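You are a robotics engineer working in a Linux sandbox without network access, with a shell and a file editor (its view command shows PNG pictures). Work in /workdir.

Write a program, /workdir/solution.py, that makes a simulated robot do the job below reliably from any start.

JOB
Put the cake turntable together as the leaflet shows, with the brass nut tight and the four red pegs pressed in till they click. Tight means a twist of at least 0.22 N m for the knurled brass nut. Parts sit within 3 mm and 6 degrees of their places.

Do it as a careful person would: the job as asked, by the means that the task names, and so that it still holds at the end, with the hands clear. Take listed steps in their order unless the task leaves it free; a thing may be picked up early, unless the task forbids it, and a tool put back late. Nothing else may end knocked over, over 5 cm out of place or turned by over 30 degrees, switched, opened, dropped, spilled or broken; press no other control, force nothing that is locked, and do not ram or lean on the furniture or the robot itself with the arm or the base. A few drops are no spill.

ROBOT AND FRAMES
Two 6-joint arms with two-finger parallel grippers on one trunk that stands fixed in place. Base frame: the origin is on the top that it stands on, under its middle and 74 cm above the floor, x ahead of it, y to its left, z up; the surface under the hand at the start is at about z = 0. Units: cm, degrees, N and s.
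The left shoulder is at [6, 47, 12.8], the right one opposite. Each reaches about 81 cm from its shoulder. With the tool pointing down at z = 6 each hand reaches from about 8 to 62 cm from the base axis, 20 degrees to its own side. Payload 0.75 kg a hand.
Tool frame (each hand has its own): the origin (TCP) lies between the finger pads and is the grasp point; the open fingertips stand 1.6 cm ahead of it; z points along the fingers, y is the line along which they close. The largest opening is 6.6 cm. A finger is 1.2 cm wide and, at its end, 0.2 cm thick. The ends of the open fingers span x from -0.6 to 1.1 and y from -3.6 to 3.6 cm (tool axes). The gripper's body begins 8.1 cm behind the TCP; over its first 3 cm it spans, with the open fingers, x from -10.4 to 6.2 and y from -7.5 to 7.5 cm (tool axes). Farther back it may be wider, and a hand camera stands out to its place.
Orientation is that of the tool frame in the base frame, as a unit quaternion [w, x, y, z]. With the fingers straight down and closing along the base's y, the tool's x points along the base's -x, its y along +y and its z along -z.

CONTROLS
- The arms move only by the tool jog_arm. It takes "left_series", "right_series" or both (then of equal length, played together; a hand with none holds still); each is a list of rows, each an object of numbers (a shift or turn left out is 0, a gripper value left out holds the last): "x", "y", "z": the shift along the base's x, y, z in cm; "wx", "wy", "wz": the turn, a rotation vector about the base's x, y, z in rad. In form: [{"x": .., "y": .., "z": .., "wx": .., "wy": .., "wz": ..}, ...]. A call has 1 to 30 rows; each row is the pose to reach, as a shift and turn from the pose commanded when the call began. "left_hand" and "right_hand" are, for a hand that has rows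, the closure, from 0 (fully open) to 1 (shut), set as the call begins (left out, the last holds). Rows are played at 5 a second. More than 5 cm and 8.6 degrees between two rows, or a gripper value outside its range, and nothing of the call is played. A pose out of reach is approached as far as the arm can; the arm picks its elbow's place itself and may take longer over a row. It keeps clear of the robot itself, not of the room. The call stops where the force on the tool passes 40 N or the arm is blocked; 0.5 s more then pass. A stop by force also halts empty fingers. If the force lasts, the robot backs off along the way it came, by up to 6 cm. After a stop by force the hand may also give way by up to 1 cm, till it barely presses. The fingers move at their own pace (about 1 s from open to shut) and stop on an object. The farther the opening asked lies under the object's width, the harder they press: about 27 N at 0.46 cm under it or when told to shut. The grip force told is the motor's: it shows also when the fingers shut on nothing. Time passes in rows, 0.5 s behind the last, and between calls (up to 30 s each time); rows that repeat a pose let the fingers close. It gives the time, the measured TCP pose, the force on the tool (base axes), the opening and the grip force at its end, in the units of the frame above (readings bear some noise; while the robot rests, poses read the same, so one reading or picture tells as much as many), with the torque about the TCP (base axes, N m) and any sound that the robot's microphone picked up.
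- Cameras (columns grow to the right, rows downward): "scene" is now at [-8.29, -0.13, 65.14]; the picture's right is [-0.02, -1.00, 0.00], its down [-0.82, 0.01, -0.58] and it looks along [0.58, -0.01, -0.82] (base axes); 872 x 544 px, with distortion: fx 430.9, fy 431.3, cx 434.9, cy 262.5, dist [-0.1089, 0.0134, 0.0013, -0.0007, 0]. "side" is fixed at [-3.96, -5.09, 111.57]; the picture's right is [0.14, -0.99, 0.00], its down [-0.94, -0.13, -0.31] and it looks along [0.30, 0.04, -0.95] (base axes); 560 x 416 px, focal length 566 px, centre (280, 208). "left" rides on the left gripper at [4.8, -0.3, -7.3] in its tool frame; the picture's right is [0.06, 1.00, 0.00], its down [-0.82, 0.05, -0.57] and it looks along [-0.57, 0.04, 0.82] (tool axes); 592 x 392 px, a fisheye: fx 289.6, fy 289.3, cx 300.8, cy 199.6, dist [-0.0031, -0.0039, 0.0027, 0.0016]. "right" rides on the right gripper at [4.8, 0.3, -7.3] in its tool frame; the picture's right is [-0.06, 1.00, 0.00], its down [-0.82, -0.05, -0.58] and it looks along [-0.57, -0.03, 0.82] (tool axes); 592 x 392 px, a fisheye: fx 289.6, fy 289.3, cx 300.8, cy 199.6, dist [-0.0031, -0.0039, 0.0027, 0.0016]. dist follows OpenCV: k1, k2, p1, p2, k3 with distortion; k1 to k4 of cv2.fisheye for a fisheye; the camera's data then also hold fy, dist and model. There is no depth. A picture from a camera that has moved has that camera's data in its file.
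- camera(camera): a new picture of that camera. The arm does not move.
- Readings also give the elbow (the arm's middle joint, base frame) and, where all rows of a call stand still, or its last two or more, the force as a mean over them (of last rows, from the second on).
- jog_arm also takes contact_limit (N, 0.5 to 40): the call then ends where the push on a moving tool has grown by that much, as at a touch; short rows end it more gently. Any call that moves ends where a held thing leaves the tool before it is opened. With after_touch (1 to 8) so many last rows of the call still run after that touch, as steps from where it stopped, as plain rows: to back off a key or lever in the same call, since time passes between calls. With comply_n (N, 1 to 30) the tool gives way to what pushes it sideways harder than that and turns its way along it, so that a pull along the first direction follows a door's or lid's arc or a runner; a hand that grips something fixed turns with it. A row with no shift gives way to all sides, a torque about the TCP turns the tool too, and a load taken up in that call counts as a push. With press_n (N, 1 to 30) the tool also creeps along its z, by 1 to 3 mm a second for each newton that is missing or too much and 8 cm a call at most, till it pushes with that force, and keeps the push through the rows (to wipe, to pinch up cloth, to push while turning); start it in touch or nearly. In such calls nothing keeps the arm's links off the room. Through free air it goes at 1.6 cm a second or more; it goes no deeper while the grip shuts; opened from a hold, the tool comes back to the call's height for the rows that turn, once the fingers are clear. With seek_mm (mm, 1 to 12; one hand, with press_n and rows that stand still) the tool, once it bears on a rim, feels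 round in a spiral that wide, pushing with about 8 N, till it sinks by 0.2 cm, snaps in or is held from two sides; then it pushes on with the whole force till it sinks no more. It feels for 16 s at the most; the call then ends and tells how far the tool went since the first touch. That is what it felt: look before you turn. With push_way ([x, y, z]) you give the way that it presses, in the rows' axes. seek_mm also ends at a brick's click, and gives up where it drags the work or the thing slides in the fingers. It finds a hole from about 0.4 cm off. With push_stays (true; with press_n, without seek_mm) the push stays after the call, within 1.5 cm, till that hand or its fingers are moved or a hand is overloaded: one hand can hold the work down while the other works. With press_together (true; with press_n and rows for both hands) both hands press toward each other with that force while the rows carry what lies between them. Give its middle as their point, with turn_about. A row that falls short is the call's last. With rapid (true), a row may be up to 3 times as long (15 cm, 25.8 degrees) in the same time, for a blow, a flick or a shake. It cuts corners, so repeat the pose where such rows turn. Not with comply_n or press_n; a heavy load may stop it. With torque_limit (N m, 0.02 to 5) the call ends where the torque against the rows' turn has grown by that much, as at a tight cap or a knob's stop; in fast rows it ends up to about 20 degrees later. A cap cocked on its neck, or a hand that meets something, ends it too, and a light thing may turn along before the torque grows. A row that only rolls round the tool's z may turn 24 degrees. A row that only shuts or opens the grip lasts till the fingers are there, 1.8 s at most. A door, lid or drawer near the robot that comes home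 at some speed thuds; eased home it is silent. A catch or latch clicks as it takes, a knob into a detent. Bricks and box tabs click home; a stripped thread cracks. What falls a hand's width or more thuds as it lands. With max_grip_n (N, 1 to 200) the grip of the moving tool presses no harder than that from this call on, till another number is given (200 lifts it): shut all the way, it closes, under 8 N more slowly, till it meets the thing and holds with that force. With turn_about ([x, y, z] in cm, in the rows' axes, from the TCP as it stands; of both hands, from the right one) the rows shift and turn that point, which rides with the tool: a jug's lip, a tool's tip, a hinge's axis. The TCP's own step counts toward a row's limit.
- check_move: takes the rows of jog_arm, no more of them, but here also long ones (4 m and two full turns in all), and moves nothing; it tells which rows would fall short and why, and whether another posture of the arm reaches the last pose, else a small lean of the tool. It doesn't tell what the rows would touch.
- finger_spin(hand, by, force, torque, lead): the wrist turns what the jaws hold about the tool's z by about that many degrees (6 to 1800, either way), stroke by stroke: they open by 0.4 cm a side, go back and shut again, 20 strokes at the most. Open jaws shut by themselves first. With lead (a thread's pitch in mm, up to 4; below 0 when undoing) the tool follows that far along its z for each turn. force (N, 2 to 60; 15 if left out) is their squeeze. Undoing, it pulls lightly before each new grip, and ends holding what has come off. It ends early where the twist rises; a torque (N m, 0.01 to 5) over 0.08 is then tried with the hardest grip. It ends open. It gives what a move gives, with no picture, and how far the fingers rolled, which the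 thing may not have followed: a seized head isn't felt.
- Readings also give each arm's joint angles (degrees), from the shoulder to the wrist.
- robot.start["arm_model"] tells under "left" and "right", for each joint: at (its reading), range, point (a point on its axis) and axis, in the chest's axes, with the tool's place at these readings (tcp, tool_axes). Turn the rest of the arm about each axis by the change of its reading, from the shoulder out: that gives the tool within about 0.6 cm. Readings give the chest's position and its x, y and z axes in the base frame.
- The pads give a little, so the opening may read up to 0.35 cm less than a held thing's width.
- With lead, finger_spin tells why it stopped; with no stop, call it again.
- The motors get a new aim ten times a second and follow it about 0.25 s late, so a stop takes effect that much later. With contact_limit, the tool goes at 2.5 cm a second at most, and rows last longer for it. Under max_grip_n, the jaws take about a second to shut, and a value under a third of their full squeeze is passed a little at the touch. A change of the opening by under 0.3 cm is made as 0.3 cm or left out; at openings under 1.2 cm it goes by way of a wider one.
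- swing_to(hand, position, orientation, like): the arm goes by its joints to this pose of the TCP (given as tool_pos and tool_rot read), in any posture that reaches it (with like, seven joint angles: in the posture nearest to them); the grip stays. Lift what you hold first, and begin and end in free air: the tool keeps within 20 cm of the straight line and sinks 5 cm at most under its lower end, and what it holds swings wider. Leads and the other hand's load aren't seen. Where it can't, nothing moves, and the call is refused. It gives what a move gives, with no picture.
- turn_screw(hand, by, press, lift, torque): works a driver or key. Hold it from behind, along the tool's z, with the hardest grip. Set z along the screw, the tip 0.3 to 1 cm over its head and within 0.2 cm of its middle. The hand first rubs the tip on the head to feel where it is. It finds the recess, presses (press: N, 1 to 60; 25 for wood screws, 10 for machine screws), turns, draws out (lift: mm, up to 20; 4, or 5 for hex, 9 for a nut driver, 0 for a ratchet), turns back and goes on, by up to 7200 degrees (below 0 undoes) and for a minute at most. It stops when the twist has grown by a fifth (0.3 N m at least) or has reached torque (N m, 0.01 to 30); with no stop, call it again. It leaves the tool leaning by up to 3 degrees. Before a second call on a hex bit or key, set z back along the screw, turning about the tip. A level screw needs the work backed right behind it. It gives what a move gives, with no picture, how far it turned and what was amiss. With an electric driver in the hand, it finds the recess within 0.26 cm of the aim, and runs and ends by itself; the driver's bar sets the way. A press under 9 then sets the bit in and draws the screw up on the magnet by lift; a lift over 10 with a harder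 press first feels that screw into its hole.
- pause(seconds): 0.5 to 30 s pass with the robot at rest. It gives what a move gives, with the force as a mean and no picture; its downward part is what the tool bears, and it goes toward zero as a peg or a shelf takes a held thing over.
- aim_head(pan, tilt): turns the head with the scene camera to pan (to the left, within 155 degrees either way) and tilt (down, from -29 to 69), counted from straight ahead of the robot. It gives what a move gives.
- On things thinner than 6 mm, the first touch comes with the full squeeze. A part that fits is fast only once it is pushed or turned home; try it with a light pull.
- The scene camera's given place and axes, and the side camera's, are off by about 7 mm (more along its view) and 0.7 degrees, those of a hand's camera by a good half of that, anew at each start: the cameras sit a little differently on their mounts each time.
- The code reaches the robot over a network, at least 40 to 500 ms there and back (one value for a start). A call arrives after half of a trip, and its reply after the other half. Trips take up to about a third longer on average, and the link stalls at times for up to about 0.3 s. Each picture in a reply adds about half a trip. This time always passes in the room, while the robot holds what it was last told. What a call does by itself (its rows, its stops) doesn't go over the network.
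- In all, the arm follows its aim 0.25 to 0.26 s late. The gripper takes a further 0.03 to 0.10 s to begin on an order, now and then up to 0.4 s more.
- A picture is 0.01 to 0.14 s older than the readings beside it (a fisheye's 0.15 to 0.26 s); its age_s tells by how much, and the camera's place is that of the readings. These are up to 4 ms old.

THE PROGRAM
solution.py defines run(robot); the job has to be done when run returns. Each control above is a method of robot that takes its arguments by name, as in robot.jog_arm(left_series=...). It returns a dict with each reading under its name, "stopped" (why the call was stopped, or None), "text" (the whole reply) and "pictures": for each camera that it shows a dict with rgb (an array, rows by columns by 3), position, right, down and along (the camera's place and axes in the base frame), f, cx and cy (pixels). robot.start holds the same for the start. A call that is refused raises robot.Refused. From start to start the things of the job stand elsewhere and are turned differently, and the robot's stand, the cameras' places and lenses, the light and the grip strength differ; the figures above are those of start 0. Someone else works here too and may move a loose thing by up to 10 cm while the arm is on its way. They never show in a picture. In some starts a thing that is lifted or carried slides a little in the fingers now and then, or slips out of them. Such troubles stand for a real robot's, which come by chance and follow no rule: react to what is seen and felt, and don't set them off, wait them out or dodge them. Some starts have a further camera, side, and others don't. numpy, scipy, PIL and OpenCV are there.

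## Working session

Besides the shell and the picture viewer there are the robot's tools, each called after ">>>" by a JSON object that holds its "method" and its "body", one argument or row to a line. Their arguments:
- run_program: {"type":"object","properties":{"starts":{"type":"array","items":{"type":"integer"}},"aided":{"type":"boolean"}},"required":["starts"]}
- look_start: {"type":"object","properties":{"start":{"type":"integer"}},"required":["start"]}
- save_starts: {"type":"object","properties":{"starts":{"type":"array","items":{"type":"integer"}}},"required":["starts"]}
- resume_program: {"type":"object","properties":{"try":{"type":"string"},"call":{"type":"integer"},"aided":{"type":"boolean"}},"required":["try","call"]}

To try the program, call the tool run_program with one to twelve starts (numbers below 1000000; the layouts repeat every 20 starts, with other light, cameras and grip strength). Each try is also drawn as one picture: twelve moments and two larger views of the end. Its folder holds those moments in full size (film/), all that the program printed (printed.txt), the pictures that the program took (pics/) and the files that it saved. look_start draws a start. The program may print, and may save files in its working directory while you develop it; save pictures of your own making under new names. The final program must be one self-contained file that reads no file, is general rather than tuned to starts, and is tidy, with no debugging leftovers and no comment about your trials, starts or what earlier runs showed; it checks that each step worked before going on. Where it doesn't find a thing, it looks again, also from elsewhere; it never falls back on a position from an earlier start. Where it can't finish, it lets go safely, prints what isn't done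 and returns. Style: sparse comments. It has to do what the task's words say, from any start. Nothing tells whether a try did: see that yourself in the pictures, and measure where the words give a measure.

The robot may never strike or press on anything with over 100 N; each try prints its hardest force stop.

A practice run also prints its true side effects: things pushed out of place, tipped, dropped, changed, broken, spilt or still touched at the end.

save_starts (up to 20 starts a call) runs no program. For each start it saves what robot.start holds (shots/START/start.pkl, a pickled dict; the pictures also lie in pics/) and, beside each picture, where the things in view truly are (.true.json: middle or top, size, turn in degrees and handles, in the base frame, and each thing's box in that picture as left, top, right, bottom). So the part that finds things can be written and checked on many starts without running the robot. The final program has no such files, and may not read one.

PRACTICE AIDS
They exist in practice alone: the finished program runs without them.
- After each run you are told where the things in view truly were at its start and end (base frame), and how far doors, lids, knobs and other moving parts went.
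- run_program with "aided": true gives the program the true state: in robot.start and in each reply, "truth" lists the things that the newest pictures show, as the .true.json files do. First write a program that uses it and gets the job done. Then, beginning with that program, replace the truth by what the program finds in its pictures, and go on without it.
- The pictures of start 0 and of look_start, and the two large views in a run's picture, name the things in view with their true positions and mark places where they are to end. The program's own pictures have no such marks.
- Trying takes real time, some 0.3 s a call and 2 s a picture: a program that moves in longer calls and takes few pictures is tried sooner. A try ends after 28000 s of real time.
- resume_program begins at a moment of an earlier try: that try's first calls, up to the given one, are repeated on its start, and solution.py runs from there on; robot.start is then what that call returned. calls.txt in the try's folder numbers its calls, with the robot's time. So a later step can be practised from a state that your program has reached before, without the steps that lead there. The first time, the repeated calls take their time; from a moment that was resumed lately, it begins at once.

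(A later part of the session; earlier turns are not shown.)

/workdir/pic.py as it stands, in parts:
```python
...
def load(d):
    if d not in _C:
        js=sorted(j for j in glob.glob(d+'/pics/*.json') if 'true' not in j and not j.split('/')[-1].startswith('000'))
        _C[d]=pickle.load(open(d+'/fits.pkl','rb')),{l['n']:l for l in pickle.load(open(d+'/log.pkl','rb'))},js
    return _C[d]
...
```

```bash
cd /workdir; awk '/===== fit_spindle/{p=1} p' runs/033_start136/said.txt | cut -c1-170 | head -130
```

```text
[290 424s] ===== fit_spindle
[293 431s] left stand [19.38 26.99  2.97] rv[-0.2 -0.2 -0.9] 106 0.94 [ 0.   0.8 -1.3 -0.7  1.1 -2.4]
[294 433s] miss [ 0.08 -0.02 -0.02 -0.03 -0.12  0.2 ]
[295 433s] left stand [19.44 26.78  3.08] rv[ 0.1  0.1 -0.6] 109 0.92 [ 0.   0.7 -1.2 -0.7  0.8 -2.4]
[296 435s] miss [ 0.1   0.02  0.02  0.24 -0.11  0.13]
[297 435s] left stand [19.53 26.71  3.08] rv[ 0.   0.2 -0.8] 108 0.93 [ 0.   0.7 -1.1 -0.6  0.7 -2.3]
[299 438s] width spindle 1.05 [-0.25  0.   -0.86] rv[ -79.7 -146.    10.9]
[301 442s] held [-0.13  0.01 -0.16 -0.64  0.9   0.18] 68 0.75 1.05
[301 442s] left cover [37.29  2.59  7.7 ] rv[ 0.1  0.1 -1.3] 189 0.87 [ 0.   0.9 -1.5 -0.8  0.2 -2.3]
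[301 442s] detail [0.01 0.01] 26 1.0
[301 442s] to go [-0.18  0.04 -4.06]
[303 443s] slid [  0.54   0.     0.18  -0.98 -12.56   0.17] 76 0.71
[303 443s] held [-0.16  0.01 -0.07 -0.54  1.27  0.15] 70 0.7 1.05
[303 443s] left cover [37.27  2.6   7.76] rv[-0.   0.2 -1.4] 180 0.87 [ 0.   1.  -1.6 -0.7  0.  -2.2]
[303 443s] detail [-0.02  0.03] 22 0.86
[303 443s] to go [-0.08  0.13 -3.57]
[305 446s] settled [ 0.   -0.03 -2.82]
[306 448s] insert 2.43 1.82 [-0.12  0.08 -1.82] [  9.5 -12.3   1.2]
[307 450s] inserted [-0.18  0.16 -0.52] [  9.8 -12.2   4.7]
[311 454s] left cover [37.43  2.51  7.67] rv[ 0.3  0.  -1.2] 226 0.77 [ 0.   1.  -1.7 -0.7 -0.1 -2.3]
[311 454s] bore -0.11 [0.91 0.92 0.95] 60
[311 454s] [([37.1, 3.1, 9.3], -84.0, 0)] [([37.1, 3.1, 5.7], -90.0, 0)]
[311 454s] ===== fit_platter
[314 462s] right cover [36.76  3.97  7.71] rv[-0.1  0.1 -0.6] 322 0.91 [-0.   0.  -0.4  2.6 -0.6  0.5]
[314 462s] heading -85 2.5 -1.64
[317 470s] left platter [37.05 33.09  3.98] rv[-0.1 -0.1 -0.4] 151 0.97 [ 0.   1.  -1.6 -0.3 -0.1 -3.3]
[318 472s] miss [ 0.1   0.13 -0.05  0.17 -0.13  0.07]
[319 472s] left platter [37.13 33.11  3.98] rv[-0.2 -0.  -0.3] 152 0.95 [ 0.   0.8 -1.6 -0.2 -0.2 -3.5]
[320 474s] miss [ 0.01 -0.05 -0.   -0.14  0.25  0.29]
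[321 474s] left platter [37.24 33.26  3.98] rv[-0.2  0.  -0.1] 153 0.92 [ 0.   0.6 -1.5 -0.3 -0.3 -3.6]
[324 483s] width platter 0.77 [-0.   -0.73  8.43] rv[-81.9  -3.7  -4.2]
[326 488s] watched [-0.2  -0.38  9.81 -2.37  0.53 -0.17] 135 0.81 0.77 [([36.9, 2.7, 16.2], -91.0, 3)]
[328 490s] watched [-0.21  0.16  6.13 -0.26  0.28 -0.33] 158 0.85 0.77 [([36.8, 3.3, 12.6], -91.0, 1)]
[331 492s] watched [ 0.1  -0.03  4.97  0.01 -0.26  0.56] 169 0.89 0.77 [([37.2, 3.1, 11.5], -90.0, 0)]
[333 495s] watched [-0.07  0.05  3.84  0.07  0.43  0.53] 175 0.93 0.77 [([37.0, 3.1, 10.4], -90.0, 0)]
[339 507s] watched [0.09 0.08 3.4  0.12 0.2  1.68] 186 0.91 2.55 [([37.1, 3.2, 9.9], -89.0, 0)]
[339 507s] ===== fit_peg
[342 515s] left stand [19.98 26.8   3.03] rv[-0.  -0.1  0.4] 249 0.97 [ 0.   1.  -1.8 -0.1  0.2 -3.6]
[343 517s] miss [ 0.03  0.01  0.01 -0.16 -0.16 -0.37]
[344 517s] left stand [19.73 26.74  3.2 ] rv[ 0.   0.  -0.2] 101 0.91 [ 0.   1.  -1.4 -0.2  0.  -3.5]
[345 518s] miss [ 0.03  0.03 -0.04 -0.02 -0.05 -0.07]
[346 518s] left stand [19.77 26.63  3.1 ] rv[ 0.   0.1 -0.3] 100 0.91 [ 0.   1.  -1.3 -0.2 -0.1 -3.5]
[348 522s] width peg 1.65 [-0.31  0.   -0.74] rv[ -76.3 -142.8   13.4]
[350 527s] held [ 0.08  0.01 -0.33  0.11  0.6  -0.04] 37 0.84 1.65
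[350 527s] marks [-0.01 -0.03 -0.    0.   -0.    0.4 ] 32 1.0
[350 527s] left platter [37.59  2.64 11.29] rv[ 0.  -0.   1.6] 189 0.93 [ 0.   0.5 -1.5 -0.4 -0.1 -3.6]
[350 527s] detail [-0.02 -0.04] 28 1.0
[350 527s] to go [ 0.16  0.14 -2.49]
[352 528s] held [ 0.08  0.01 -0.32  0.06  0.48 -0.02] 37 0.78 1.65
[352 528s] marks [-0.01 -0.03 -0.   -0.01  0.01  0.15] 28 1.0
[352 528s] left platter [37.58  2.65 11.5 ] rv[-0.1 -0.2  1.7] 180 0.91 [ 0.   0.7 -1.3 -0.4 -0.1 -3.5]
[352 528s] detail [-0.02 -0.04] 20 1.0
[352 528s] to go [ 0.16 -0.02 -1.77]
[358 535s] settled [-0.01 -0.03 -1.08]
[359 537s] sunk [-0.   -0.04 -0.46] [ 7.5 -9.4  3.1]
[360 538s] press 12 [-0.23  0.22 -0.2 ] [ 5.2 -5.4 11.6]
   # 361 jog_arm ['heard: snap']
[361 540s] press 16 [-0.33  0.45  0.17] [ 4.3 -4.3 14.2]
[366 544s] marks [ 0.01 -0.01 -0.   -0.01  0.01 -1.74] 38 0.87
[366 544s] left platter [37.57  2.47 11.33] rv[ 0.2  0.2 -0.1] 188 0.93 [ 0.   0.7 -1.4 -0.4 -0.2 -3.5]
[366 544s] sits [ 0.01 -0.06 -0.05 -0.07 -0.    0.  ] 54 1.0
[366 544s] [([41.8, 7.7, 11.7], -80.0, 3)] [([37.1, 3.0, 9.9], -91.0, 0)] [([37.1, 3.1, 5.7], -90.0, 0)]
[366 544s] ===== fit_peg
[368 548s] left stand [19.75 26.62  3.02] rv[-0.1 -0.1  0.1] 194 0.98 [ 0.   1.2 -1.7 -0.3  0.4 -3.5]
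[369 551s] miss [ 0.09 -0.14  0.09 -0.14  0.15  0.11]
[370 551s] left stand [19.69 26.59  3.15] rv[ 0.   0.1 -0.2] 109 0.91 [ 0.   1.2 -1.4 -0.2  0.2 -3.4]
[371 552s] miss [-0.03 -0.01 -0.04 -0.02  0.07  0.21]
[372 552s] left stand [19.74 26.55  3.1 ] rv[ 0.2  0.1 -0. ] 109 0.92 [ 0.   1.1 -1.3 -0.2  0.  -3.4]
[374 556s] width peg 1.65 [-0.26  0.   -0.81] rv[ -76.  -142.6   13.4]
[376 560s] held [-0.02  0.01 -0.18  0.09  0.82 -0.04] 37 0.84 1.65
[376 560s] marks [ 0.02 -0.03  0.   -0.   -0.   -0.19] 35 1.0
[376 560s] left platter [37.62  2.6  11.28] rv[ 0.  -0.  -0.2] 208 0.82 [ 0.   0.3 -1.5 -0.2  0.  -3.5]
[376 560s] detail [ 0.02 -0.03] 28 1.0
[376 560s] to go [ 0.11  0.18 -2.86]
[378 561s] held [-0.03  0.01 -0.17  0.11  1.26 -0.04] 37 0.84 1.65
[378 561s] marks [ 0.01 -0.03  0.   -0.   -0.    0.64] 27 1.0
[378 561s] left platter [37.77  2.65 11.56] rv[-0.  -0.  -0.1] 207 0.75 [ 0.   0.7 -1.4 -0.2 -0.2 -3.6]
[378 561s] detail [ 0.01 -0.03] 19 1.0
[378 561s] to go [ 0.09 -0.   -1.69]
[384 568s] settled [ 0.08  0.07 -1.06]
[387 570s] held [-0.02  0.01 -0.17  0.14  0.96 -0.05] 37 0.84 1.65
[387 570s] marks [ 0.01 -0.02  0.    0.    0.   -0.11] 28 1.0
[387 570s] left platter [37.71  2.49 11.31] rv[ 0.1  0.1 -0.3] 208 0.74 [ 0.   0.7 -1.4 -0.2 -0.2 -3.5]
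[387 570s] detail [ 0.02 -0.02] 22 1.0
[387 570s] to go [-0.07 -0.08 -1.77]
[391 574s] settled [-0.03 -0.02 -0.87]
[392 576s] sunk [-0.02  0.04 -0.62] [-5.7  7.5  7.9]
[393 577s] press 12 [-0.13  0.28 -0.39] [-0.6  1.  15.6]
[394 579s] press 16 [-0.18  0.39 -0.27] [-1.5  2.  20.1]
[395 581s] press 20 [-0.21  0.47 -0.21] [-2.6  3.1 20.8]
[396 582s] press 23 [-0.24  0.57  0.06] [-4.1  5.3 25.2]
[399 585s] TROUBLE the peg did not go in
[400 586s] ===== fit_peg
[402 587s] held [-0.03  0.01 -0.27  0.15  8.54 -0.08] 38 0.87 1.65
[402 587s] marks [ 0.01 -0.    0.   -0.   -0.   -2.65] 35 0.14
[402 587s] left platter [36.53  3.73 11.34] rv[-0.   0.1 -0.3] 45 0.4 [ 0.   0.7 -1.4 -0.2 -0.2 -3.5]
[404 592s] scene platter [34.31  9.17 11.18] rv[ -0.1   0.1 -13.2] 196 0.31 set()
[406 595s] scene platter [34.23  9.45 11.27] rv[ -0.1  -0.1 -13.3] 196 0.32 set()
[408 599s] scene platter [36.38  6.95 10.88] rv[-0.2  0.3 12. ] 196 0.31 set()
[409 599s] scene platter [33.2   8.71 11.13] rv[ -0.1   0.2 -13. ] 196 0.46 set()
[412 608s] scene platter [38.86 11.97 11.91] rv[ 0.3 -0.5 31. ] 174 0.33 set()
[412 608s] TROUBLE the platter is not to be seen
[413 612s] ===== fit_peg
[415 616s] slid [-0.06 -0.   -0.24 -0.11 10.35  0.06] 38 0.76
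[415 616s] held [0. 0. 0. 0. 0. 0.] 38 0.76 1.65
[415 616s] marks [ 0.01  0.01  0.    0.03  0.01 19.69] 34 0.12
[415 616s] left platter [35.56  5.31 11.31] rv[-0.   0.1 -0.3] 44 0.36 [ 0.   0.7 -1.4 -0.2 -0.2 -3.5]
[418 622s] scene platter [36.33  7.1  10.99] rv[-0.3  0.3 12.6] 196 0.32 set()
[420 626s] scene platter [36.25  7.4  11.02] rv[-0.3  0.2 13. ] 196 0.31 set()
[422 630s] scene platter [34.31  8.9  11.16] rv[ -0.1   0.1 -13.3] 196 0.29 set()
[423 630s] scene platter [33.21  8.71 11.12] rv[ -0.    0.2 -13. ] 196 0.47 set()
[426 639s] scene platter [38.82 12.15 11.88] rv[ 0.4 -0.4 30.6] 172 0.34 set()
[426 639s] TROUBLE the platter is not to be seen
[427 642s] ===== fit_peg
[429 646s] held [ 0.    0.   -0.03  0.18  1.07 -0.11] 39 0.87 1.65
[429 646s] marks [ -0.    -0.    -0.    -0.13   0.27 -41.55] 26 0.15
[429 646s] left platter [39.78  0.55 11.01] rv[ 0.4  0.2 -0.9] 65 0.37 [ 0.   0.7 -1.4 -0.2 -0.2 -3.5]
[432 652s] scene platter [36.33  7.16 10.95] rv[-0.1  0.3 11.7] 196 0.31 set()
[434 655s] scene platter [34.19  9.44 11.3 ] rv[ -0.1  -0.1 -13.3] 196 0.31 set()
[436 659s] scene platter [36.36  6.88 10.91] rv[-0.2  0.3 12.5] 196 0.32 set()
[437 659s] scene platter [33.16  8.62 11.16] rv[ -0.1   0.2 -12.2] 196 0.46 set()
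[440 669s] scene platter [38.87 11.99 11.92] rv[ 0.4 -0.5 30.4] 171 0.35 set()
[440 669s] TROUBLE the platter is not to be seen
[441 673s] ===== fit_peg
[443 676s] held [-0.01  0.   -0.01  0.17  1.16 -0.11] 38 0.84 1.65
[443 676s] marks [ -0.02  -0.02   0.    -0.21   0.2  -35.94] 40 0.12
[443 676s] left platter [35.59  6.81 11.2 ] rv[ 0.3  0.3 -0.1] 64 0.3 [ 0.   0.7 -1.4 -0.2 -0.2 -3.5]
[446 683s] scene platter [36.4   7.16 10.92] rv[-0.2  0.3 12. ] 196 0.32 set()
[448 686s] scene platter [36.2   7.37 11.06] rv[-0.2  0.2 13.3] 196 0.33 set()
[450 690s] scene platter [34.95  8.91 11.28] rv[-0.1  0.  -5.3] 196 0.29 set()
```

View /workdir/runs/033_start136/film.png

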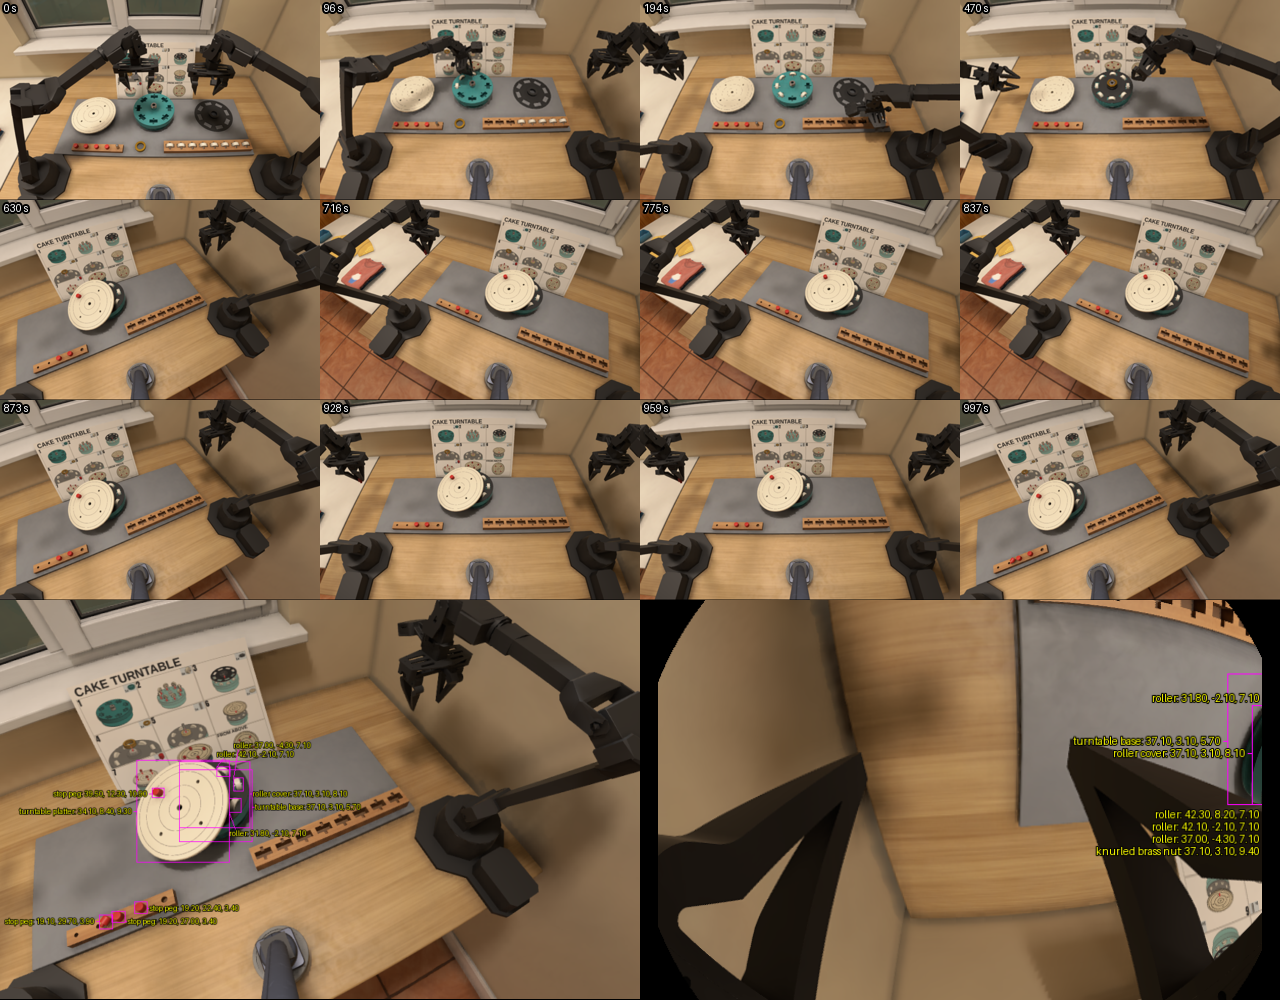

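```bash
cd /workdir; cat > t20.py <<'E'
import pickle,sys,numpy as np
L=pickle.load(open(sys.argv[1]+'/log.pkl','rb'))
for e in L:
    if int(sys.argv[2])<=e['n']<=int(sys.argv[3]):
        r=e['r'];kw={k:(v if not k.endswith('series') else len(v)) for k,v in e['kw'].items()}
        t=[(x['name'][:14],x['centre'],x['yaw'],x['tilt']) for x in (r.get('truth') or []) if 'platter' in x['name'] or ('peg' in x['name'] and x['centre'][2]>8)]
        print(e['n'],r.get('time'),e['name'],kw,r.get('left_tool_pos'),r.get('left_contact_force'),r.get('left_opening'),r.get('heard'),r['stopped']);
        if t: print('      ',t)
E
python3 t20.py runs/033_start136 387 403; ls runs/033_start136/ | grep -E "v03[89]|v040"
```

```text
387 None camera {'camera': 'left'} None None None None None
       [('turntable plat', [37.1, 3.0, 9.9], -91.0, 0), ('stop peg', [41.8, 7.6, 11.7], -80.0, 3), ('stop peg', [32.6, 7.8, 13.2], -91.0, 0)]
388 571.1 jog_arm {'left_series': 2} [32.52, 7.93, 14.37] [1.5, -0.3, 3.4] 1.65 None None
       [('turntable plat', [37.1, 3.0, 9.9], -91.0, 0), ('stop peg', [41.8, 7.6, 11.7], -80.0, 3), ('stop peg', [32.5, 7.7, 12.8], -90.0, 1)]
389 572.1 jog_arm {'left_series': 2} [32.54, 7.91, 14.07] [0.4, -1.0, 4.3] 1.65 None None
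       [('turntable plat', [37.1, 3.0, 9.9], -91.0, 0), ('stop peg', [41.8, 7.6, 11.7], -80.0, 3), ('stop peg', [32.5, 7.7, 12.4], -90.0, 1)]
390 573.1 jog_arm {'left_series': 2} [32.55, 7.94, 13.98] [-0.5, 0.5, 3.2] 1.65 None None
       [('turntable plat', [37.1, 3.0, 9.9], -91.0, 0), ('stop peg', [41.8, 7.6, 11.7], -80.0, 3), ('stop peg', [32.5, 7.7, 12.4], -90.0, 1)]
391 574.1 jog_arm {'left_series': 2} [32.63, 7.93, 13.97] [-0.2, 1.0, 4.3] 1.65 None None
       [('turntable plat', [37.2, 3.0, 9.9], -91.0, 0), ('stop peg', [41.9, 7.6, 11.7], -80.0, 3), ('stop peg', [32.6, 7.7, 12.4], -90.0, 1)]
392 575.7 jog_arm {'left_series': 5} [32.62, 7.86, 13.72] [-5.7, 7.5, 7.9] 1.65 None None
       [('turntable plat', [37.2, 3.0, 9.9], -91.0, 0), ('stop peg', [41.9, 7.6, 11.6], -80.0, 3), ('stop peg', [32.6, 7.7, 12.1], -90.0, 1)]
393 577.3 jog_arm {'press_n': 12, 'push_way': [0, 0, -1], 'left_series': 5} [32.72, 7.64, 13.49] [-0.6, 1.0, 15.6] 1.65 None None
       [('turntable plat', [37.2, 2.9, 9.9], -91.0, 0), ('stop peg', [41.9, 7.6, 11.6], -80.0, 3), ('stop peg', [32.6, 7.5, 11.9], -92.0, 6)]
394 579.0 jog_arm {'press_n': 16, 'push_way': [0, 0, -1], 'left_series': 5} [32.76, 7.55, 13.37] [-1.5, 2.0, 20.1] 1.65 None None
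       [('turntable plat', [37.2, 2.9, 9.9], -91.0, 0), ('stop peg', [41.9, 7.6, 11.6], -80.0, 3), ('stop peg', [32.7, 7.5, 11.9], -94.0, 10)]
395 580.6 jog_arm {'press_n': 20, 'push_way': [0, 0, -1], 'left_series': 5} [32.77, 7.5, 13.3] [-2.6, 3.1, 20.8] 1.65 None None
       [('turntable plat', [37.2, 2.9, 9.9], -90.0, 0), ('stop peg', [41.9, 7.6, 11.6], -80.0, 3), ('stop peg', [32.7, 7.4, 11.9], -95.0, 12)]
396 582.2 jog_arm {'press_n': 23, 'push_way': [0, 0, -1], 'left_series': 5} [32.79, 7.42, 13.03] [-4.1, 5.3, 25.2] 1.65 None None
       [('turntable plat', [37.2, 2.9, 9.9], -90.0, 0), ('stop peg', [41.9, 7.6, 11.6], -79.0, 3), ('stop peg', [32.6, 7.4, 11.7], -96.0, 10)]
397 583.0 jog_arm {'left_series': 1} [32.78, 7.41, 13.03] [-2.6, 3.3, 21.7] 1.65 None None
       [('turntable plat', [37.2, 2.9, 9.9], -90.0, 0), ('stop peg', [41.8, 7.6, 11.6], -79.0, 3), ('stop peg', [32.6, 7.4, 11.7], -96.0, 10)]
398 583.8 jog_arm {'left_series': 1} [32.77, 7.4, 13.03] [-2.7, 4.3, 22.0] 1.65 None None
       [('turntable plat', [37.2, 2.9, 9.9], -90.0, 0), ('stop peg', [41.8, 7.6, 11.6], -79.0, 3), ('stop peg', [32.6, 7.4, 11.7], -96.0, 10)]
399 584.8 jog_arm {'left_series': 2} [32.62, 7.69, 13.17] [-3.3, 3.1, -5.9] 1.65 None None
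       [('turntable plat', [37.0, 3.2, 10.0], -90.0, 0), ('stop peg', [41.7, 7.8, 11.7], -79.0, 2), ('stop peg', [32.5, 7.7, 11.9], -96.0, 11)]
400 586.5 jog_arm {'left_series': 5, 'left_hand': 1.0} [32.63, 7.69, 13.2] [-1.2, 1.9, -6.3] 1.65 None None
       [('turntable plat', [37.0, 3.2, 10.0], -90.0, 1), ('stop peg', [41.7, 7.8, 11.7], -79.0, 2), ('stop peg', [32.5, 7.7, 11.9], -96.0, 11)]
401 587.2 jog_arm {'left_series': 1} [32.61, 8.01, 15.07] [0.7, -1.2, -8.2] 1.65 None None
       [('turntable plat', [36.7, 3.6, 11.0], -92.0, 8), ('stop peg', [41.6, 7.9, 12.8], -81.0, 5), ('stop peg', [32.4, 8.0, 13.8], -97.0, 13)]
402 None camera {'camera': 'left'} None None None None None
       [('turntable plat', [36.6, 3.6, 11.0], -92.0, 8), ('stop peg', [41.6, 7.9, 12.8], -81.0, 5), ('stop peg', [32.4, 8.1, 13.8], -97.0, 13)]
403 591.8 jog_arm {'left_series': 16} [28.54, 45.25, 24.31] [0.0, -0.9, -5.1] 1.65 None None
       [('turntable plat', [34.1, 8.4, 9.3], -106.0, 19), ('stop peg', [39.5, 12.3, 10.9], -96.0, 22), ('stop peg', [28.0, 45.2, 23.1], -46.0, 33)]
v0387_held.jpg
v0387_platter.jpg
v0402_held.jpg
v0402_platter.jpg
v0404_scene_platter.jpg
v0406_scene_platter.jpg
v0408_scene_platter.jpg
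v0409_scene_platter.jpg
```

```bash
cd /workdir; cat > t21.py <<'E'
import pickle,sys,glob,numpy as np
from scipy.spatial.transform import Rotation as R
np.set_printoptions(precision=2,suppress=True,linewidth=200)
def peg(r,p):
    t=[x for x in (r.get('truth') or []) if 'peg' in x['name'] and np.hypot(*(np.array(x['centre'][:2])-p[:2]))<2]
    return t[0] if t else None
for d in sorted(sum((glob.glob(f'runs/{a}*') for a in sys.argv[1:]),[])):
    L=pickle.load(open(d+'/log.pkl','rb'))
    for i,e in enumerate(L):
        if e['kw'].get('press_n')==12 and 'seek_mm' not in e['kw']:
            r0=L[i-1]['r'];p0=np.array(r0['left_tool_pos']);u=p0[:2]-[6,47];u/=np.linalg.norm(u);v=np.array([-u[1],u[0]])
            out=[];j=i-1
            while j==i-1 or 'press_n' in L[j]['kw']:
                r=L[j]['r'];p=np.array(r['left_tool_pos']);f=np.array(r['left_contact_force']);t=peg(r,p)
                out.append(f"|{(p-p0)[:2]@u:5.2f}{(p-p0)[:2]@v:6.2f}{(p-p0)[2]:6.2f} F{f[:2]@u:4.0f}{f[2]:3.0f} "+(f"z{t['centre'][2]:.1f} t{t['tilt']:<2d}" if t else ' '*9)+('S' if r.get('heard') else ' '));j+=1
            late=any(L[k]['r'].get('heard') for k in (j,))
            print(d[5:8],d[-3:],f"{np.linalg.norm(p0[:2]-[6,47]):.0f}",out[0][19:],''.join(out[1:]),'late' if late else '')
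E
python3 t21.py 033 032
```

```text
032 112 53 F  -5  4 z12.2 t1   | 0.45  0.04 -0.31 F   5 14 z12.0 t2  | 0.54  0.08 -0.66 F   5 18 z11.6 t2 S 
032 112 47 F   6 10 z12.1 t1   | 0.02 -0.01 -0.18 F  -0 14 z11.9 t2  | 0.02 -0.00 -0.52 F  -5 21 z11.6 t2 S 
032 112 56 F -11  3 z12.1 t1   | 0.44  0.21 -0.23 F   5 15 z11.9 t0  | 0.52  0.27 -0.58 F   3 19 z11.6 t1 S 
032 112 60 F  15  4            | 0.07  0.05 -0.24 F   8 11           | 0.08  0.08 -0.61 F   0 12          S 
032 118 53 F   7 10 z12.1 t0   | 0.14 -0.03 -0.15 F   5 13 z12.0 t1  | 0.26 -0.08 -0.50 F   2 15 z11.6 t2 S 
032 118 48 F   4 12 z12.0 t1   |-0.01  0.02 -0.10 F  -1 14 z11.9 t1  |-0.02 -0.05 -0.42 F  -5 19 z11.6 t2 S 
032 118 55 F  12  3 z12.3 t1   | 0.15  0.00 -0.26 F   6 11 z12.0 t3  | 0.21  0.00 -0.65 F   3 14 z11.6 t4 S 
032 118 60 F  16  3            | 0.06 -0.02 -0.23 F   8 11           | 0.13 -0.06 -0.40 F   2 16           | 0.19 -0.07 -0.71 F  -3 23          S 
032 121 51 F  11  4 z12.2 t1   | 0.17  0.01 -0.28 F   4 12 z12.0 t3  | 0.30  0.02 -0.63 F   3 13 z11.6 t4 S 
032 121 46 F  -0 12 z12.0 t2   | 0.08 -0.01 -0.14 F  -2 14 z11.9 t2  | 0.14 -0.04 -0.49 F  -3 17 z11.6 t1 S 
032 121 54 F  13  2 z12.3 t1   | 0.14  0.05 -0.28 F   6 11 z12.0 t2  | 0.29  0.09 -0.65 F   2 11 z11.6 t3 S 
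032 121 59 F -11  5            | 0.03 -0.01 -0.50 F  -3 12          S 
032 124 52 F   9  3 z12.3 t6   | 0.28  0.02 -0.27 F   5  9 z12.0 t8  | 0.38  0.06 -0.64 F   2 16 z11.7 t9 S 
032 124 47 F  -0 10 z12.1 t1   | 0.03 -0.05 -0.24 F  -6 13 z11.9 t1  | 0.14 -0.07 -0.60 F  -3 18 z11.6 t0 S 
032 124 54 F  11  4 z12.2 t1   | 0.24  0.06 -0.23 F   7 11 z12.0 t3  | 0.37  0.13 -0.61 F   3 12 z11.6 t4 S 
032 124 60 F  13  3            | 0.17 -0.00 -0.20 F   6 10           | 0.30 -0.00 -0.42 F   3 14           | 0.45 -0.08 -0.55 F   0 20           | 0.61 -0.20 -0.79 F  -3 22            
032 124 60 F  13  2            | 0.11  0.07 -0.27 F   3 10           | 0.30  0.06 -0.47 F   2 14           | 0.41  0.07 -0.84 F  -3 21          S 
032 125 52 F   8 10 z12.1 t0   | 0.18  0.02 -0.17 F   7 14 z11.9 t1  | 0.32  0.05 -0.54 F   4 17 z11.6 t2 S 
032 125 46 F  10  4 z12.3 t1   | 0.17 -0.04 -0.39 F   2 14 z11.9 t3  | 0.27 -0.04 -0.74 F   0 18 z11.6 t3 S 
032 125 55 F  13  4 z12.3 t1   | 0.12  0.03 -0.01 F   6 14 z12.3 t2  | 0.31  0.11 -0.03 F   2 17 z12.3 t3   
032 125 55 F  14  4 z12.3 t1   | 0.19  0.09 -0.27 F   9 11 z12.0 t1  | 0.31  0.13 -0.67 F   4 12 z11.6 t2 S 
032 125 59 F   5  8            | 0.13 -0.02 -0.25 F   6 14           | 0.15 -0.08 -0.61 F   1 17          S 
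032 126 53 F  10  5 z12.3 t3   | 0.25  0.00 -0.03 F   7 12 z12.3 t5  | 0.36  0.01 -0.02 F   4 18 z12.3 t6   
032 126 54 F   3  8 z12.1 t2   | 0.19 -0.02 -0.22 F   6 13 z11.9 t4  | 0.31 -0.06 -0.55 F   5 15 z11.6 t4 S 
032 126 48 F  -0 13 z11.9 t3   | 0.01  0.01 -0.06 F  -1 14 z11.9 t3  | 0.11  0.02 -0.39 F  -5 16 z11.6 t1 S 
032 126 55 F  13  3 z12.3 t2   | 0.20 -0.04 -0.31 F   5 10 z12.0 t4  | 0.46 -0.01 -0.43 F   5 16 z11.9 t5  | 0.58  0.02 -0.69 F   1 23 z11.6 t6 S 
032 126 60 F  14  4            | 0.05 -0.04 -0.11 F   4 12           | 0.05 -0.07 -0.51 F  -1 11          S 
032 127 51 F  11  4 z12.2 t2   | 0.21 -0.00 -0.31 F   6 12 z12.0 t4  | 0.40  0.01 -0.68 F   6 15 z11.6 t5 S 
032 127 46 F   4  9 z12.1 t2   | 0.10 -0.10 -0.15 F  -0 15 z11.9 t2  | 0.07 -0.18 -0.48 F  -5 21 z11.6 t2 S 
032 127 55 F  13  4 z12.2 t1   | 0.20  0.06 -0.25 F   9 10 z12.0 t3  | 0.31  0.03 -0.64 F   2 15 z11.6 t4 S 
032 127 59 F  16  4            | 0.06 -0.12 -0.21 F   5  9           | 0.08 -0.19 -0.68 F  -0 15          S 
032 128 51 F  11  4 z12.3 t4   | 0.31  0.01 -0.02 F   7 12 z12.3 t7  | 0.47 -0.01 -0.02 F   2 17 z12.3 t8   
032 128 51 F  10  4 z12.2 t4   | 0.33  0.03 -0.25 F   6 12 z12.0 t6  | 0.46  0.04 -0.56 F   4 15 z11.6 t7 S 
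032 128 45 F   8  4 z12.2 t4   | 0.15  0.01 -0.31 F   1 14 z11.9 t6  | 0.19 -0.01 -0.63 F  -3 17 z11.6 t4 S 
032 128 52 F  12  4 z12.2 t2   | 0.21  0.03 -0.25 F   5 11 z12.0 t4  | 0.39  0.08 -0.58 F   6 15 z11.6 t5 S 
032 128 58 F -15  1            | 0.19 -0.00 -0.32 F  -1 16           | 0.21  0.03 -0.60 F  -3 17          S 
032 129 53 F   2  6 z12.2 t1   | 0.33  0.01 -0.28 F   5 15 z12.0 t2  | 0.43 -0.01 -0.63 F   4 20 z11.6 t2 S 
032 129 47 F  10  4 z12.2 t3   | 0.15  0.03 -0.26 F   4 12 z11.9 t4  | 0.20  0.02 -0.64 F  -1 19 z11.6 t3 S 
032 129 54 F  -5  4 z12.2 t1   | 0.43  0.07 -0.25 F   7 15 z11.9 t1  | 0.58  0.11 -0.61 F   7 19 z11.6 t1 S 
032 129 60 F  16  4            | 0.04  0.04 -0.31 F   6 12           | 0.05  0.04 -0.70 F  -1 16          S 
032 130 52 F  12  5 z12.2 t3   | 0.36 -0.02 -0.28 F   7 12 z12.0 t5  | 0.40 -0.06 -0.60 F   2 15 z11.6 t6 S 
032 130 47 F   9  4 z12.2 t3   | 0.03 -0.06 -0.30 F  -1 15 z11.9 t5  | 0.12 -0.09 -0.67 F  -2 17 z11.6 t2 S 
032 130 54 F  13  3 z12.2 t1   | 0.32  0.07 -0.27 F   9 11 z12.0 t3  | 0.47  0.08 -0.64 F   6 14 z11.6 t4 S 
032 130 59 F  14  4            | 0.01 -0.02 -0.17 F   3 13           | 0.02 -0.03 -0.60 F  -2 12           | 0.16 -0.10 -0.80 F  -7 21          S 
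032 131 52 F   9  6 z12.2 t2   | 0.23  0.08 -0.23 F   7 11 z12.0 t4  | 0.33  0.10 -0.59 F   3 14 z11.6 t4 S 
032 131 47 F  -5  4 z12.2 t0   | 0.20 -0.03 -0.23 F  -3 14 z11.9 t1  | 0.24 -0.06 -0.58 F  -3 20 z11.6 t1 S 
032 131 56 F  13  4 z12.3 t1   | 0.13  0.07 -0.29 F   6 12 z12.0 t3  | 0.36  0.25 -0.62 F   3 12 z11.7 t4 S 
032 131 60 F  14  2            | 0.19  0.06 -0.05 F   7 11           | 0.28  0.06 -0.10 F   3 16            
032 131 59 F  12  3            | 0.11  0.01 -0.25 F   6 10           | 0.10 -0.01 -0.65 F  -0 11          S 
033 105 52 F  10  5 z12.3 t3   | 0.36  0.02  0.01 F   9 12 z12.3 t5  | 0.43  0.04 -0.04 F   4 17 z12.3 t6   
033 105 52 F   4  8 z12.2 t1   | 0.32  0.01 -0.22 F  10 13 z11.9 t2  | 0.35  0.05 -0.57 F   4 16 z11.6 t3 S 
033 105 47 F   9  5 z12.2 t3   | 0.07 -0.03 -0.28 F  -0 13 z11.9 t4  | 0.11 -0.06 -0.60 F  -5 18 z11.6 t4 S 
033 105 55 F  13  3 z12.3 t1   | 0.20  0.09 -0.23 F   8 11 z12.0 t3  | 0.42  0.23 -0.38 F   8 16 z11.9 t5  | 0.51  0.25 -0.68 F   3 23 z11.6 t5 S 
033 105 60 F   6 11            |-0.02 -0.07 -0.18 F   3 13           |-0.00 -0.09 -0.56 F  -1 16          S 
033 132 53 F  14  3 z12.3 t0   | 0.28  0.06 -0.31 F   6 12 z12.0 t3  | 0.40  0.08 -0.71 F   5 15 z11.6 t4 S 
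033 132 47 F  10  4 z12.2 t2   | 0.01 -0.02 -0.27 F  -1 14 z11.9 t3  | 0.15 -0.10 -0.65 F  -4 18 z11.6 t1 S 
033 132 56 F  13  3 z12.3 t1   | 0.20  0.15 -0.26 F   9 12 z12.0 t3  | 0.23  0.21 -0.63 F   4 13 z11.6 t4 S 
033 132 60 F  13  4            |-0.03 -0.04 -0.23 F   4 11           |-0.05 -0.03 -0.70 F  -3 12          S 
033 133 53 F  10  4 z12.2 t2   | 0.26  0.05 -0.25 F   8 11 z12.0 t5  | 0.30  0.07 -0.57 F   4 17 z11.6 t5 S 
033 133 47 F  11  4 z12.3 t2   | 0.09 -0.03 -0.31 F   2 13 z12.0 t4  | 0.19 -0.04 -0.65 F  -2 17 z11.6 t3 S 
033 133 55 F  10  1 z12.3 t1   | 0.21  0.05 -0.27 F   8 12 z12.0 t3  | 0.21  0.07 -0.61 F   2 12 z11.6 t4 S 
033 133 60 F  16  4            | 0.00  0.00 -0.23 F   4 10           |-0.02 -0.01 -0.64 F  -2 12          S 
033 134 52 F  11  4 z12.2 t2   | 0.28 -0.02 -0.26 F   6 11 z12.0 t4  | 0.42 -0.05 -0.65 F   4 15 z11.6 t5 S 
033 134 47 F  -4  4 z12.2 t1   | 0.10 -0.11 -0.23 F  -6 15 z11.9 t1  | 0.17 -0.17 -0.57 F  -6 17 z11.6 t0 S 
033 134 56 F  13  3 z12.3 t1   | 0.15 -0.01 -0.26 F   6 11 z12.0 t4  | 0.33  0.03 -0.62 F   4 13 z11.6 t5 S 
033 134 60 F  14  4            |-0.03 -0.09 -0.21 F   5 11           |-0.00 -0.14 -0.56 F  -3 12          S 
033 135 52 F   9  2 z12.3 t2   | 0.30  0.05 -0.04 F   6 10 z12.3 t5  | 0.44  0.08 -0.05 F   3 17 z12.3 t6   
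033 135 53 F   8  8 z12.1 t1   | 0.06  0.04 -0.16 F   4 13 z11.9 t2  | 0.15  0.06 -0.52 F   1 17 z11.6 t3 S 
033 135 47 F   8  2 z12.3 t1   | 0.01 -0.02 -0.36 F  -3 13 z12.0 t2  | 0.09 -0.04 -0.76 F  -3 15 z11.6 t0 S 
033 135 55 F  14  1 z12.3 t1   | 0.20  0.08 -0.02 F   7 10 z12.3 t4  | 0.40  0.18 -0.06 F   6 16 z12.3 t5   
033 135 55 F  13  3 z12.3 t1   | 0.10  0.08 -0.23 F   5 10 z12.0 t3  | 0.28  0.18 -0.60 F   3 13 z11.7 t4 S 
033 135 60 F  14  3            |-0.03 -0.05 -0.26 F   5 10           |-0.01 -0.04 -0.68 F  -2 12          S 
033 136 53 F  12  3 z12.3 t2   | 0.24 -0.02 -0.27 F   7 12 z12.0 t4  | 0.43 -0.10 -0.65 F   6 14 z11.6 t4 S 
033 136 47 F  -9  8 z12.1 t1   | 0.24 -0.04 -0.23 F  -1 16 z11.9 t6  | 0.34 -0.06 -0.35 F  -2 20 z11.9 t10 | 0.38 -0.08 -0.42 F  -4 21 z11.9 t12 | 0.46 -0.11 -0.69 F  -7 25 z11.7 t10  
033 137 53 F  13  3 z12.3 t2   | 0.19 -0.02 -0.26 F   7 10 z12.0 t3  | 0.40 -0.07 -0.66 F   3 12 z11.6 t5 S 
033 137 47 F  -8  6 z12.1 t1   | 0.04 -0.00 -0.25 F  -5 15 z11.9 t1  | 0.09 -0.00 -0.58 F  -7 19 z11.6 t1 S 
033 137 54 F  12  4 z12.2 t1   | 0.19  0.02 -0.27 F   7 11 z12.0 t3  | 0.33  0.05 -0.63 F   6 14 z11.6 t4 S 
033 137 60 F  15  3            | 0.03  0.01 -0.23 F   4  9           | 0.01  0.01 -0.67 F  -1 12          S 
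033 139 53 F   6  9 z12.1 t1   | 0.15  0.03 -0.18 F   5 13 z11.9 t2  | 0.24  0.01 -0.51 F   4 14 z11.6 t2 S 
033 139 47 F  10  2 z12.3 t2   | 0.09 -0.00 -0.34 F   1 13 z11.9 t4  | 0.15 -0.02 -0.71 F  -5 18 z11.6 t3 S 
033 139 55 F  13  3 z12.3 t0   | 0.19  0.10 -0.23 F   6 10 z12.0 t2  | 0.28  0.19 -0.65 F   3 12 z11.6 t3 S 
033 139 60 F   3 12            |-0.02 -0.03 -0.20 F   1 13           |-0.02 -0.05 -0.53 F  -2 16          S 
033 145 52 F  12  3 z12.3 t1   | 0.29  0.04 -0.27 F   8 12 z12.0 t3  | 0.39  0.08 -0.66 F   3 14 z11.6 t5 S 
033 145 47 F   8  6 z12.3 t3   | 0.08 -0.01 -0.02 F  -1 14 z12.3 t5  | 0.18 -0.09 -0.37 F  -2 14 z12.0 t3  | 0.32 -0.13 -0.83 F  -4 22 z11.6 t1 S 
033 145 56 F  12  3 z12.3 t2   | 0.21  0.12 -0.29 F   9 11 z12.0 t4  | 0.32  0.14 -0.68 F   6 15 z11.6 t5 S 
033 145 60 F  16  6            | 0.02 -0.02 -0.22 F   8 12           | 0.04 -0.13 -0.64 F  -1 12          S 
033 147 51 F   8 10 z12.1 t2   | 0.10 -0.02 -0.18 F   7 12 z11.9 t2  | 0.17 -0.07 -0.53 F   3 17 z11.6 t3 S 
033 147 46 F   8  3 z12.2 t2   | 0.04 -0.11 -0.30 F  -1 14 z11.9 t4  | 0.14 -0.12 -0.64 F  -3 18 z11.6 t2 S 
033 147 55 F  12  4 z12.2 t2   | 0.18  0.09 -0.26 F   6 11 z12.0 t4  | 0.42  0.25 -0.68 F   5 13 z11.6 t5 S 
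033 147 58 F  14  2            | 0.04 -0.05 -0.28 F   5 12           | 0.07 -0.12 -0.73 F  -1 13          S 
033 148 51 F  12  3 z12.3 t2   | 0.28  0.01 -0.02 F   5 11 z12.3 t4  | 0.44  0.00 -0.05 F   3 18 z12.3 t5   
033 148 51 F  10  4 z12.2 t1   | 0.20 -0.02 -0.27 F   7 13 z12.0 t3  | 0.36  0.01 -0.60 F   5 15 z11.6 t3 S 
033 148 45 F   8  4 z12.2 t3   | 0.08 -0.05 -0.29 F  -1 13 z11.9 t4  | 0.15 -0.05 -0.68 F  -4 19 z11.6 t1 S 
033 148 54 F   7  9 z12.1 t1   | 0.14  0.05 -0.12 F   3 12 z12.0 t1  | 0.30  0.12 -0.49 F   5 17 z11.6 t1 S 
033 148 58 F  13  6            |-0.05 -0.04 -0.19 F   7 12           |-0.02 -0.07 -0.56 F  -1 12          S 
033 151 52 F  -7  3 z12.2 t1   | 0.37  0.10 -0.21 F   2 13 z12.0 t2  | 0.59  0.14 -0.62 F   2 17 z11.6 t2 S 
033 151 47 F   9  4 z12.2 t3   | 0.10  0.02 -0.31 F   0 13 z11.9 t4  | 0.19  0.00 -0.68 F  -0 15 z11.6 t3 S 
033 151 56 F  12  5 z12.2 t1   | 0.14  0.09 -0.27 F   7 12 z12.0 t3  | 0.18  0.11 -0.61 F   2 12 z11.6 t4 S 
033 151 60 F -11 -1            | 0.13 -0.07 -0.47 F   1 15           | 0.16 -0.11 -0.79 F  -4 18          S 
```

```bash
cd /workdir; cat > xraw.py <<'E'
import numpy as np
VAR='base'
def run(robot):
    r=robot.pause(seconds=.5)
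    p0=np.array(r['left_tool_pos']);u=np.r_[p0[:2]-[6,47],0];u/=np.linalg.norm(u)
    def show(tag,r):
        p=np.array(r['left_tool_pos']);f=np.array(r['left_contact_force'])
        t=[(x['centre'],x['tilt']) for x in r.get('truth') or [] if 'platter' in x['name'] or 'peg' in x['name'] and np.hypot(*(np.array(x['centre'][:2])-p[:2]))<2]
        print(tag,'%.2f %.2f'%((p-p0)@u,(p-p0)[2]),'F %.0f %.0f'%(f@u,f[2]),r['left_opening'],t,r.get('heard'))
        return 'snap' in str(r.get('heard'))
    def press(f,inward=0,tilt=0):
        way=-np.sin(np.radians(tilt))*u-np.cos(np.radians(tilt))*np.array([0,0,1])
        rows=[dict(x=float(-u[0]*inward*s),y=float(-u[1]*inward*s)) for s in (.25,.5,.75,1,1)]
        return show(f'press {f} {inward} {tilt}',robot.jog_arm(left_series=rows,press_n=f,push_way=[float(w) for w in way]))
    robot.camera(camera='left')
    exec(STEPS)
STEPS='''
for f in (12,16,20,23): press(f)
for i in range(3): press(16,.25)
'''
E
cp xraw.py solution.py; grep -n "PEG" src/c_shapes.py | head
```

```text
11:PLATTER_RADIUS, PLATTER, SLAB, PEG_RING, PLATTER_TOP = 11.0, 2.6, .6, 6.66, 11.3
13:PEG_RADIUS, PEG_HEAD, PEG = .9, 1.45, 2.2
37:    return frame((0, (k - 2) * STAND_PITCH, PEG_HEAD if k else 2.55))
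41:    return upright((0, 0, 0), 45 + 90 * k) @ frame((PEG_RING, 0, 0))
98:    return silhouette([(PEG_RADIUS - .08, 0), (PEG_RADIUS, -.08), (PEG_RADIUS, -PEG_HEAD)], eye, RED, 36, 7)
103:    top = ring(PEG_RADIUS - .07, 0, 36, GREEN)
123:        edges = unhidden(edges, eye, PEG_RADIUS + .1 if k else SPINDLE_RADIUS + .1, -3, 0, seat)
184:    seats = [peg_hole(k) @ frame(PEG_HEAD * Z) for k in pegs]
198:        edges = unhidden(edges, eye, PEG_RADIUS + .1, -.1, PEG_HEAD + .1, peg_hole(k))
245:PEG_PART = Part('peg', held_peg, [cylinder(PEG_RADIUS + .1, -PEG_HEAD - .1, .1), cylinder(.45, -PEG - .1, 0)],
```

>>> {"method": "resume_program", "body": {
  "try": "033_start136",
  "call": 392,
  "aided": true
}}

```text
start 136: the program ran to its end; ended at 588 s after 9 calls; force stops 0; side effects: tt peg1 is still touched; picture: runs/034_start136/film.png
truly, at the start (base frame, cm): turntable base middle [37.2, 3.0, 5.7], turned -90.0 degrees; roller middle [20.0, -4.0, 3.5], turned 0.0 degrees; roller middle [20.0, -8.7, 3.5], turned 0.0 degrees; roller middle [20.0, -13.4, 3.5], turned 0.0 degrees; roller middle [20.0, -18.1, 3.5], turned 0.0 degrees; roller middle [20.0, -22.8, 3.5], turned 0.0 degrees; roller middle [20.0, -27.5, 3.5], turned 0.0 degrees; roller middle [20.0, -32.2, 3.5], turned 0.0 degrees; roller middle [20.0, -36.9, 3.5], turned 0.0 degrees; roller cover middle [37.4, -27.0, 2.1], turned -80.0 degrees; steel spindle middle [19.2, 17.8, 3.7], turned -90.0 degrees; turntable platter middle [36.4, 33.0, 2.7], turned -90.0 degrees; knurled brass nut middle [20.4, 8.5, 2.0], turned -90.0 degrees; stop peg middle [19.2, 36.2, 3.4], turned -90.0 degrees; stop peg middle [19.2, 31.6, 3.4], turned -90.0 degrees; stop peg middle [19.2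, 27.0, 3.4], turned -90.0 degrees
truly, at the end (base frame, cm): turntable base middle [37.1, 3.1, 5.7], turned -90.0 degrees; roller middle [42.3, 8.2, 7.1], turned 44.0 degrees; roller middle [37.2, 10.3, 7.1], turned 90.0 degrees; roller middle [44.5, 3.0, 7.1], turned 0.0 degrees; roller middle [31.9, 8.4, 7.1], turned -46.0 degrees; roller middle [31.8, -2.1, 7.1], turned 44.0 degrees; roller middle [42.1, -2.1, 7.1], turned -46.0 degrees; roller middle [37.0, -4.2, 7.1], turned -91.0 degrees; roller middle [29.7, 3.2, 7.1], turned -1.0 degrees; roller cover middle [37.1, 3.1, 8.1], turned -48.0 degrees; steel spindle middle [37.1, 3.1, 9.3], turned -85.0 degrees; turntable platter middle [37.1, 3.0, 9.9], turned -90.0 degrees; knurled brass nut middle [37.1, 3.1, 9.4], turned -85.0 degrees; stop peg middle [41.8, 7.7, 11.6], turned -79.0 degrees; stop peg middle [32.6, 7.5, 11.9], turned -97.0 degrees; stop peg middle [19.2, 27.0, 3.4], turned -90.0 degrees
press 12 0 0 0.20 -0.18 F -2 14 1.65 [([37.2, 2.9, 9.9], 0), ([32.6, 7.5, 11.9], 6)] None
press 16 0 0 0.32 -0.30 F -4 20 1.65 [([37.2, 2.9, 9.9], 0), ([32.7, 7.5, 11.9], 11)] None
press 20 0 0 0.37 -0.37 F -4 22 1.65 [([37.2, 2.9, 9.9], 0), ([32.7, 7.4, 11.9], 12)] None
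press 23 0 0 0.52 -0.54 F -6 26 1.65 [([37.2, 2.9, 9.9], 0), ([32.7, 7.4, 11.9], 14)] None
press 16 0.25 0 0.48 -0.55 F 2 18 1.65 [([37.2, 2.9, 9.9], 0), ([32.6, 7.4, 11.9], 14)] None
press 16 0.25 0 0.45 -0.55 F 6 20 1.65 [([37.2, 2.9, 9.9], 0), ([32.6, 7.4, 11.9], 14)] None
press 16 0.25 0 0.34 -0.54 F 11 19 1.65 [([37.1, 3.0, 9.9], 0), ([32.6, 7.5, 11.9], 13)] None
```

```bash
cd /workdir; python3 - <<'E'
s=open('xraw.py').read().split("STEPS='''")[0]
open('solution.py','w').write(s+"""STEPS='''
for f in (12,16,20,23):
    if press(f,0,12): break
'''
""")
E
```

```text
(no output)
```

>>> {"method": "resume_program", "body": {
  "try": "033_start136",
  "call": 392,
  "aided": true
}}

```text
start 136: the program ran to its end; ended at 580 s after 4 calls; force stops 0; side effects: tt peg1 is still touched; picture: runs/035_start136/film.png
truly, at the start (base frame, cm): turntable base middle [37.2, 3.0, 5.7], turned -90.0 degrees; roller middle [20.0, -4.0, 3.5], turned 0.0 degrees; roller middle [20.0, -8.7, 3.5], turned 0.0 degrees; roller middle [20.0, -13.4, 3.5], turned 0.0 degrees; roller middle [20.0, -18.1, 3.5], turned 0.0 degrees; roller middle [20.0, -22.8, 3.5], turned 0.0 degrees; roller middle [20.0, -27.5, 3.5], turned 0.0 degrees; roller middle [20.0, -32.2, 3.5], turned 0.0 degrees; roller middle [20.0, -36.9, 3.5], turned 0.0 degrees; roller cover middle [37.4, -27.0, 2.1], turned -80.0 degrees; steel spindle middle [19.2, 17.8, 3.7], turned -90.0 degrees; turntable platter middle [36.4, 33.0, 2.7], turned -90.0 degrees; knurled brass nut middle [20.4, 8.5, 2.0], turned -90.0 degrees; stop peg middle [19.2, 36.2, 3.4], turned -90.0 degrees; stop peg middle [19.2, 31.6, 3.4], turned -90.0 degrees; stop peg middle [19.2, 27.0, 3.4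], turned -90.0 degrees
truly, at the end (base frame, cm): turntable base middle [37.1, 3.1, 5.7], turned -90.0 degrees; roller middle [31.8, -2.1, 7.1], turned 45.0 degrees; roller middle [42.1, -2.1, 7.1], turned -46.0 degrees; roller middle [37.0, -4.2, 7.1], turned -91.0 degrees; roller cover middle [37.1, 3.1, 8.1], turned -48.0 degrees; steel spindle middle [37.1, 3.0, 9.3], turned -85.0 degrees; turntable platter middle [37.2, 2.9, 9.9], turned -91.0 degrees; stop peg middle [41.9, 7.6, 11.6], turned -80.0 degrees; stop peg middle [32.6, 7.6, 11.6], turned -91.0 degrees; stop peg middle [19.2, 27.0, 3.4], turned -90.0 degrees; stop peg middle [19.2, 22.4, 3.4], turned -90.0 degrees; grey work board middle [32.2, 3.0, 1.9], turned -90.0 degrees; turntable leaflet middle [58.9, 3.0, 13.3], turned -90.0 degrees
press 12 0 12 0.07 -0.17 F -2 14 1.65 [([37.2, 2.9, 9.9], 0), ([32.6, 7.6, 11.9], 2)] None
press 16 0 12 0.05 -0.50 F -1 18 1.65 [([37.2, 2.9, 9.9], 0), ([32.6, 7.6, 11.6], 2)] snap
```

```bash
cd /workdir; python3 - <<'E'
s=open('xraw.py').read().split("STEPS='''")[0]
open('solution.py','w').write(s+"""STEPS='''
for f in (12,16,20,23):
    if press(f,0,0): break
show('up',robot.jog_arm(left_series=[dict(z=1.,x=float(.3*u[0]),y=float(.3*u[1])),dict(z=2.,x=float(.6*u[0]),y=float(.6*u[1]))]))
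show('open',robot.jog_arm(left_series=[dict(z=0.)]*2,left_hand=.5))
show('up',robot.jog_arm(left_series=[dict(z=.3,x=float(-.3*u[0]),y=float(-.3*u[1]))]*3))
show('shut',robot.jog_arm(left_series=[dict(z=0.)]*3,left_hand=1))
for f in (12,16,20,23):
    if press(f,0,12): break
'''
""")
E
```

```text
(no output)
```

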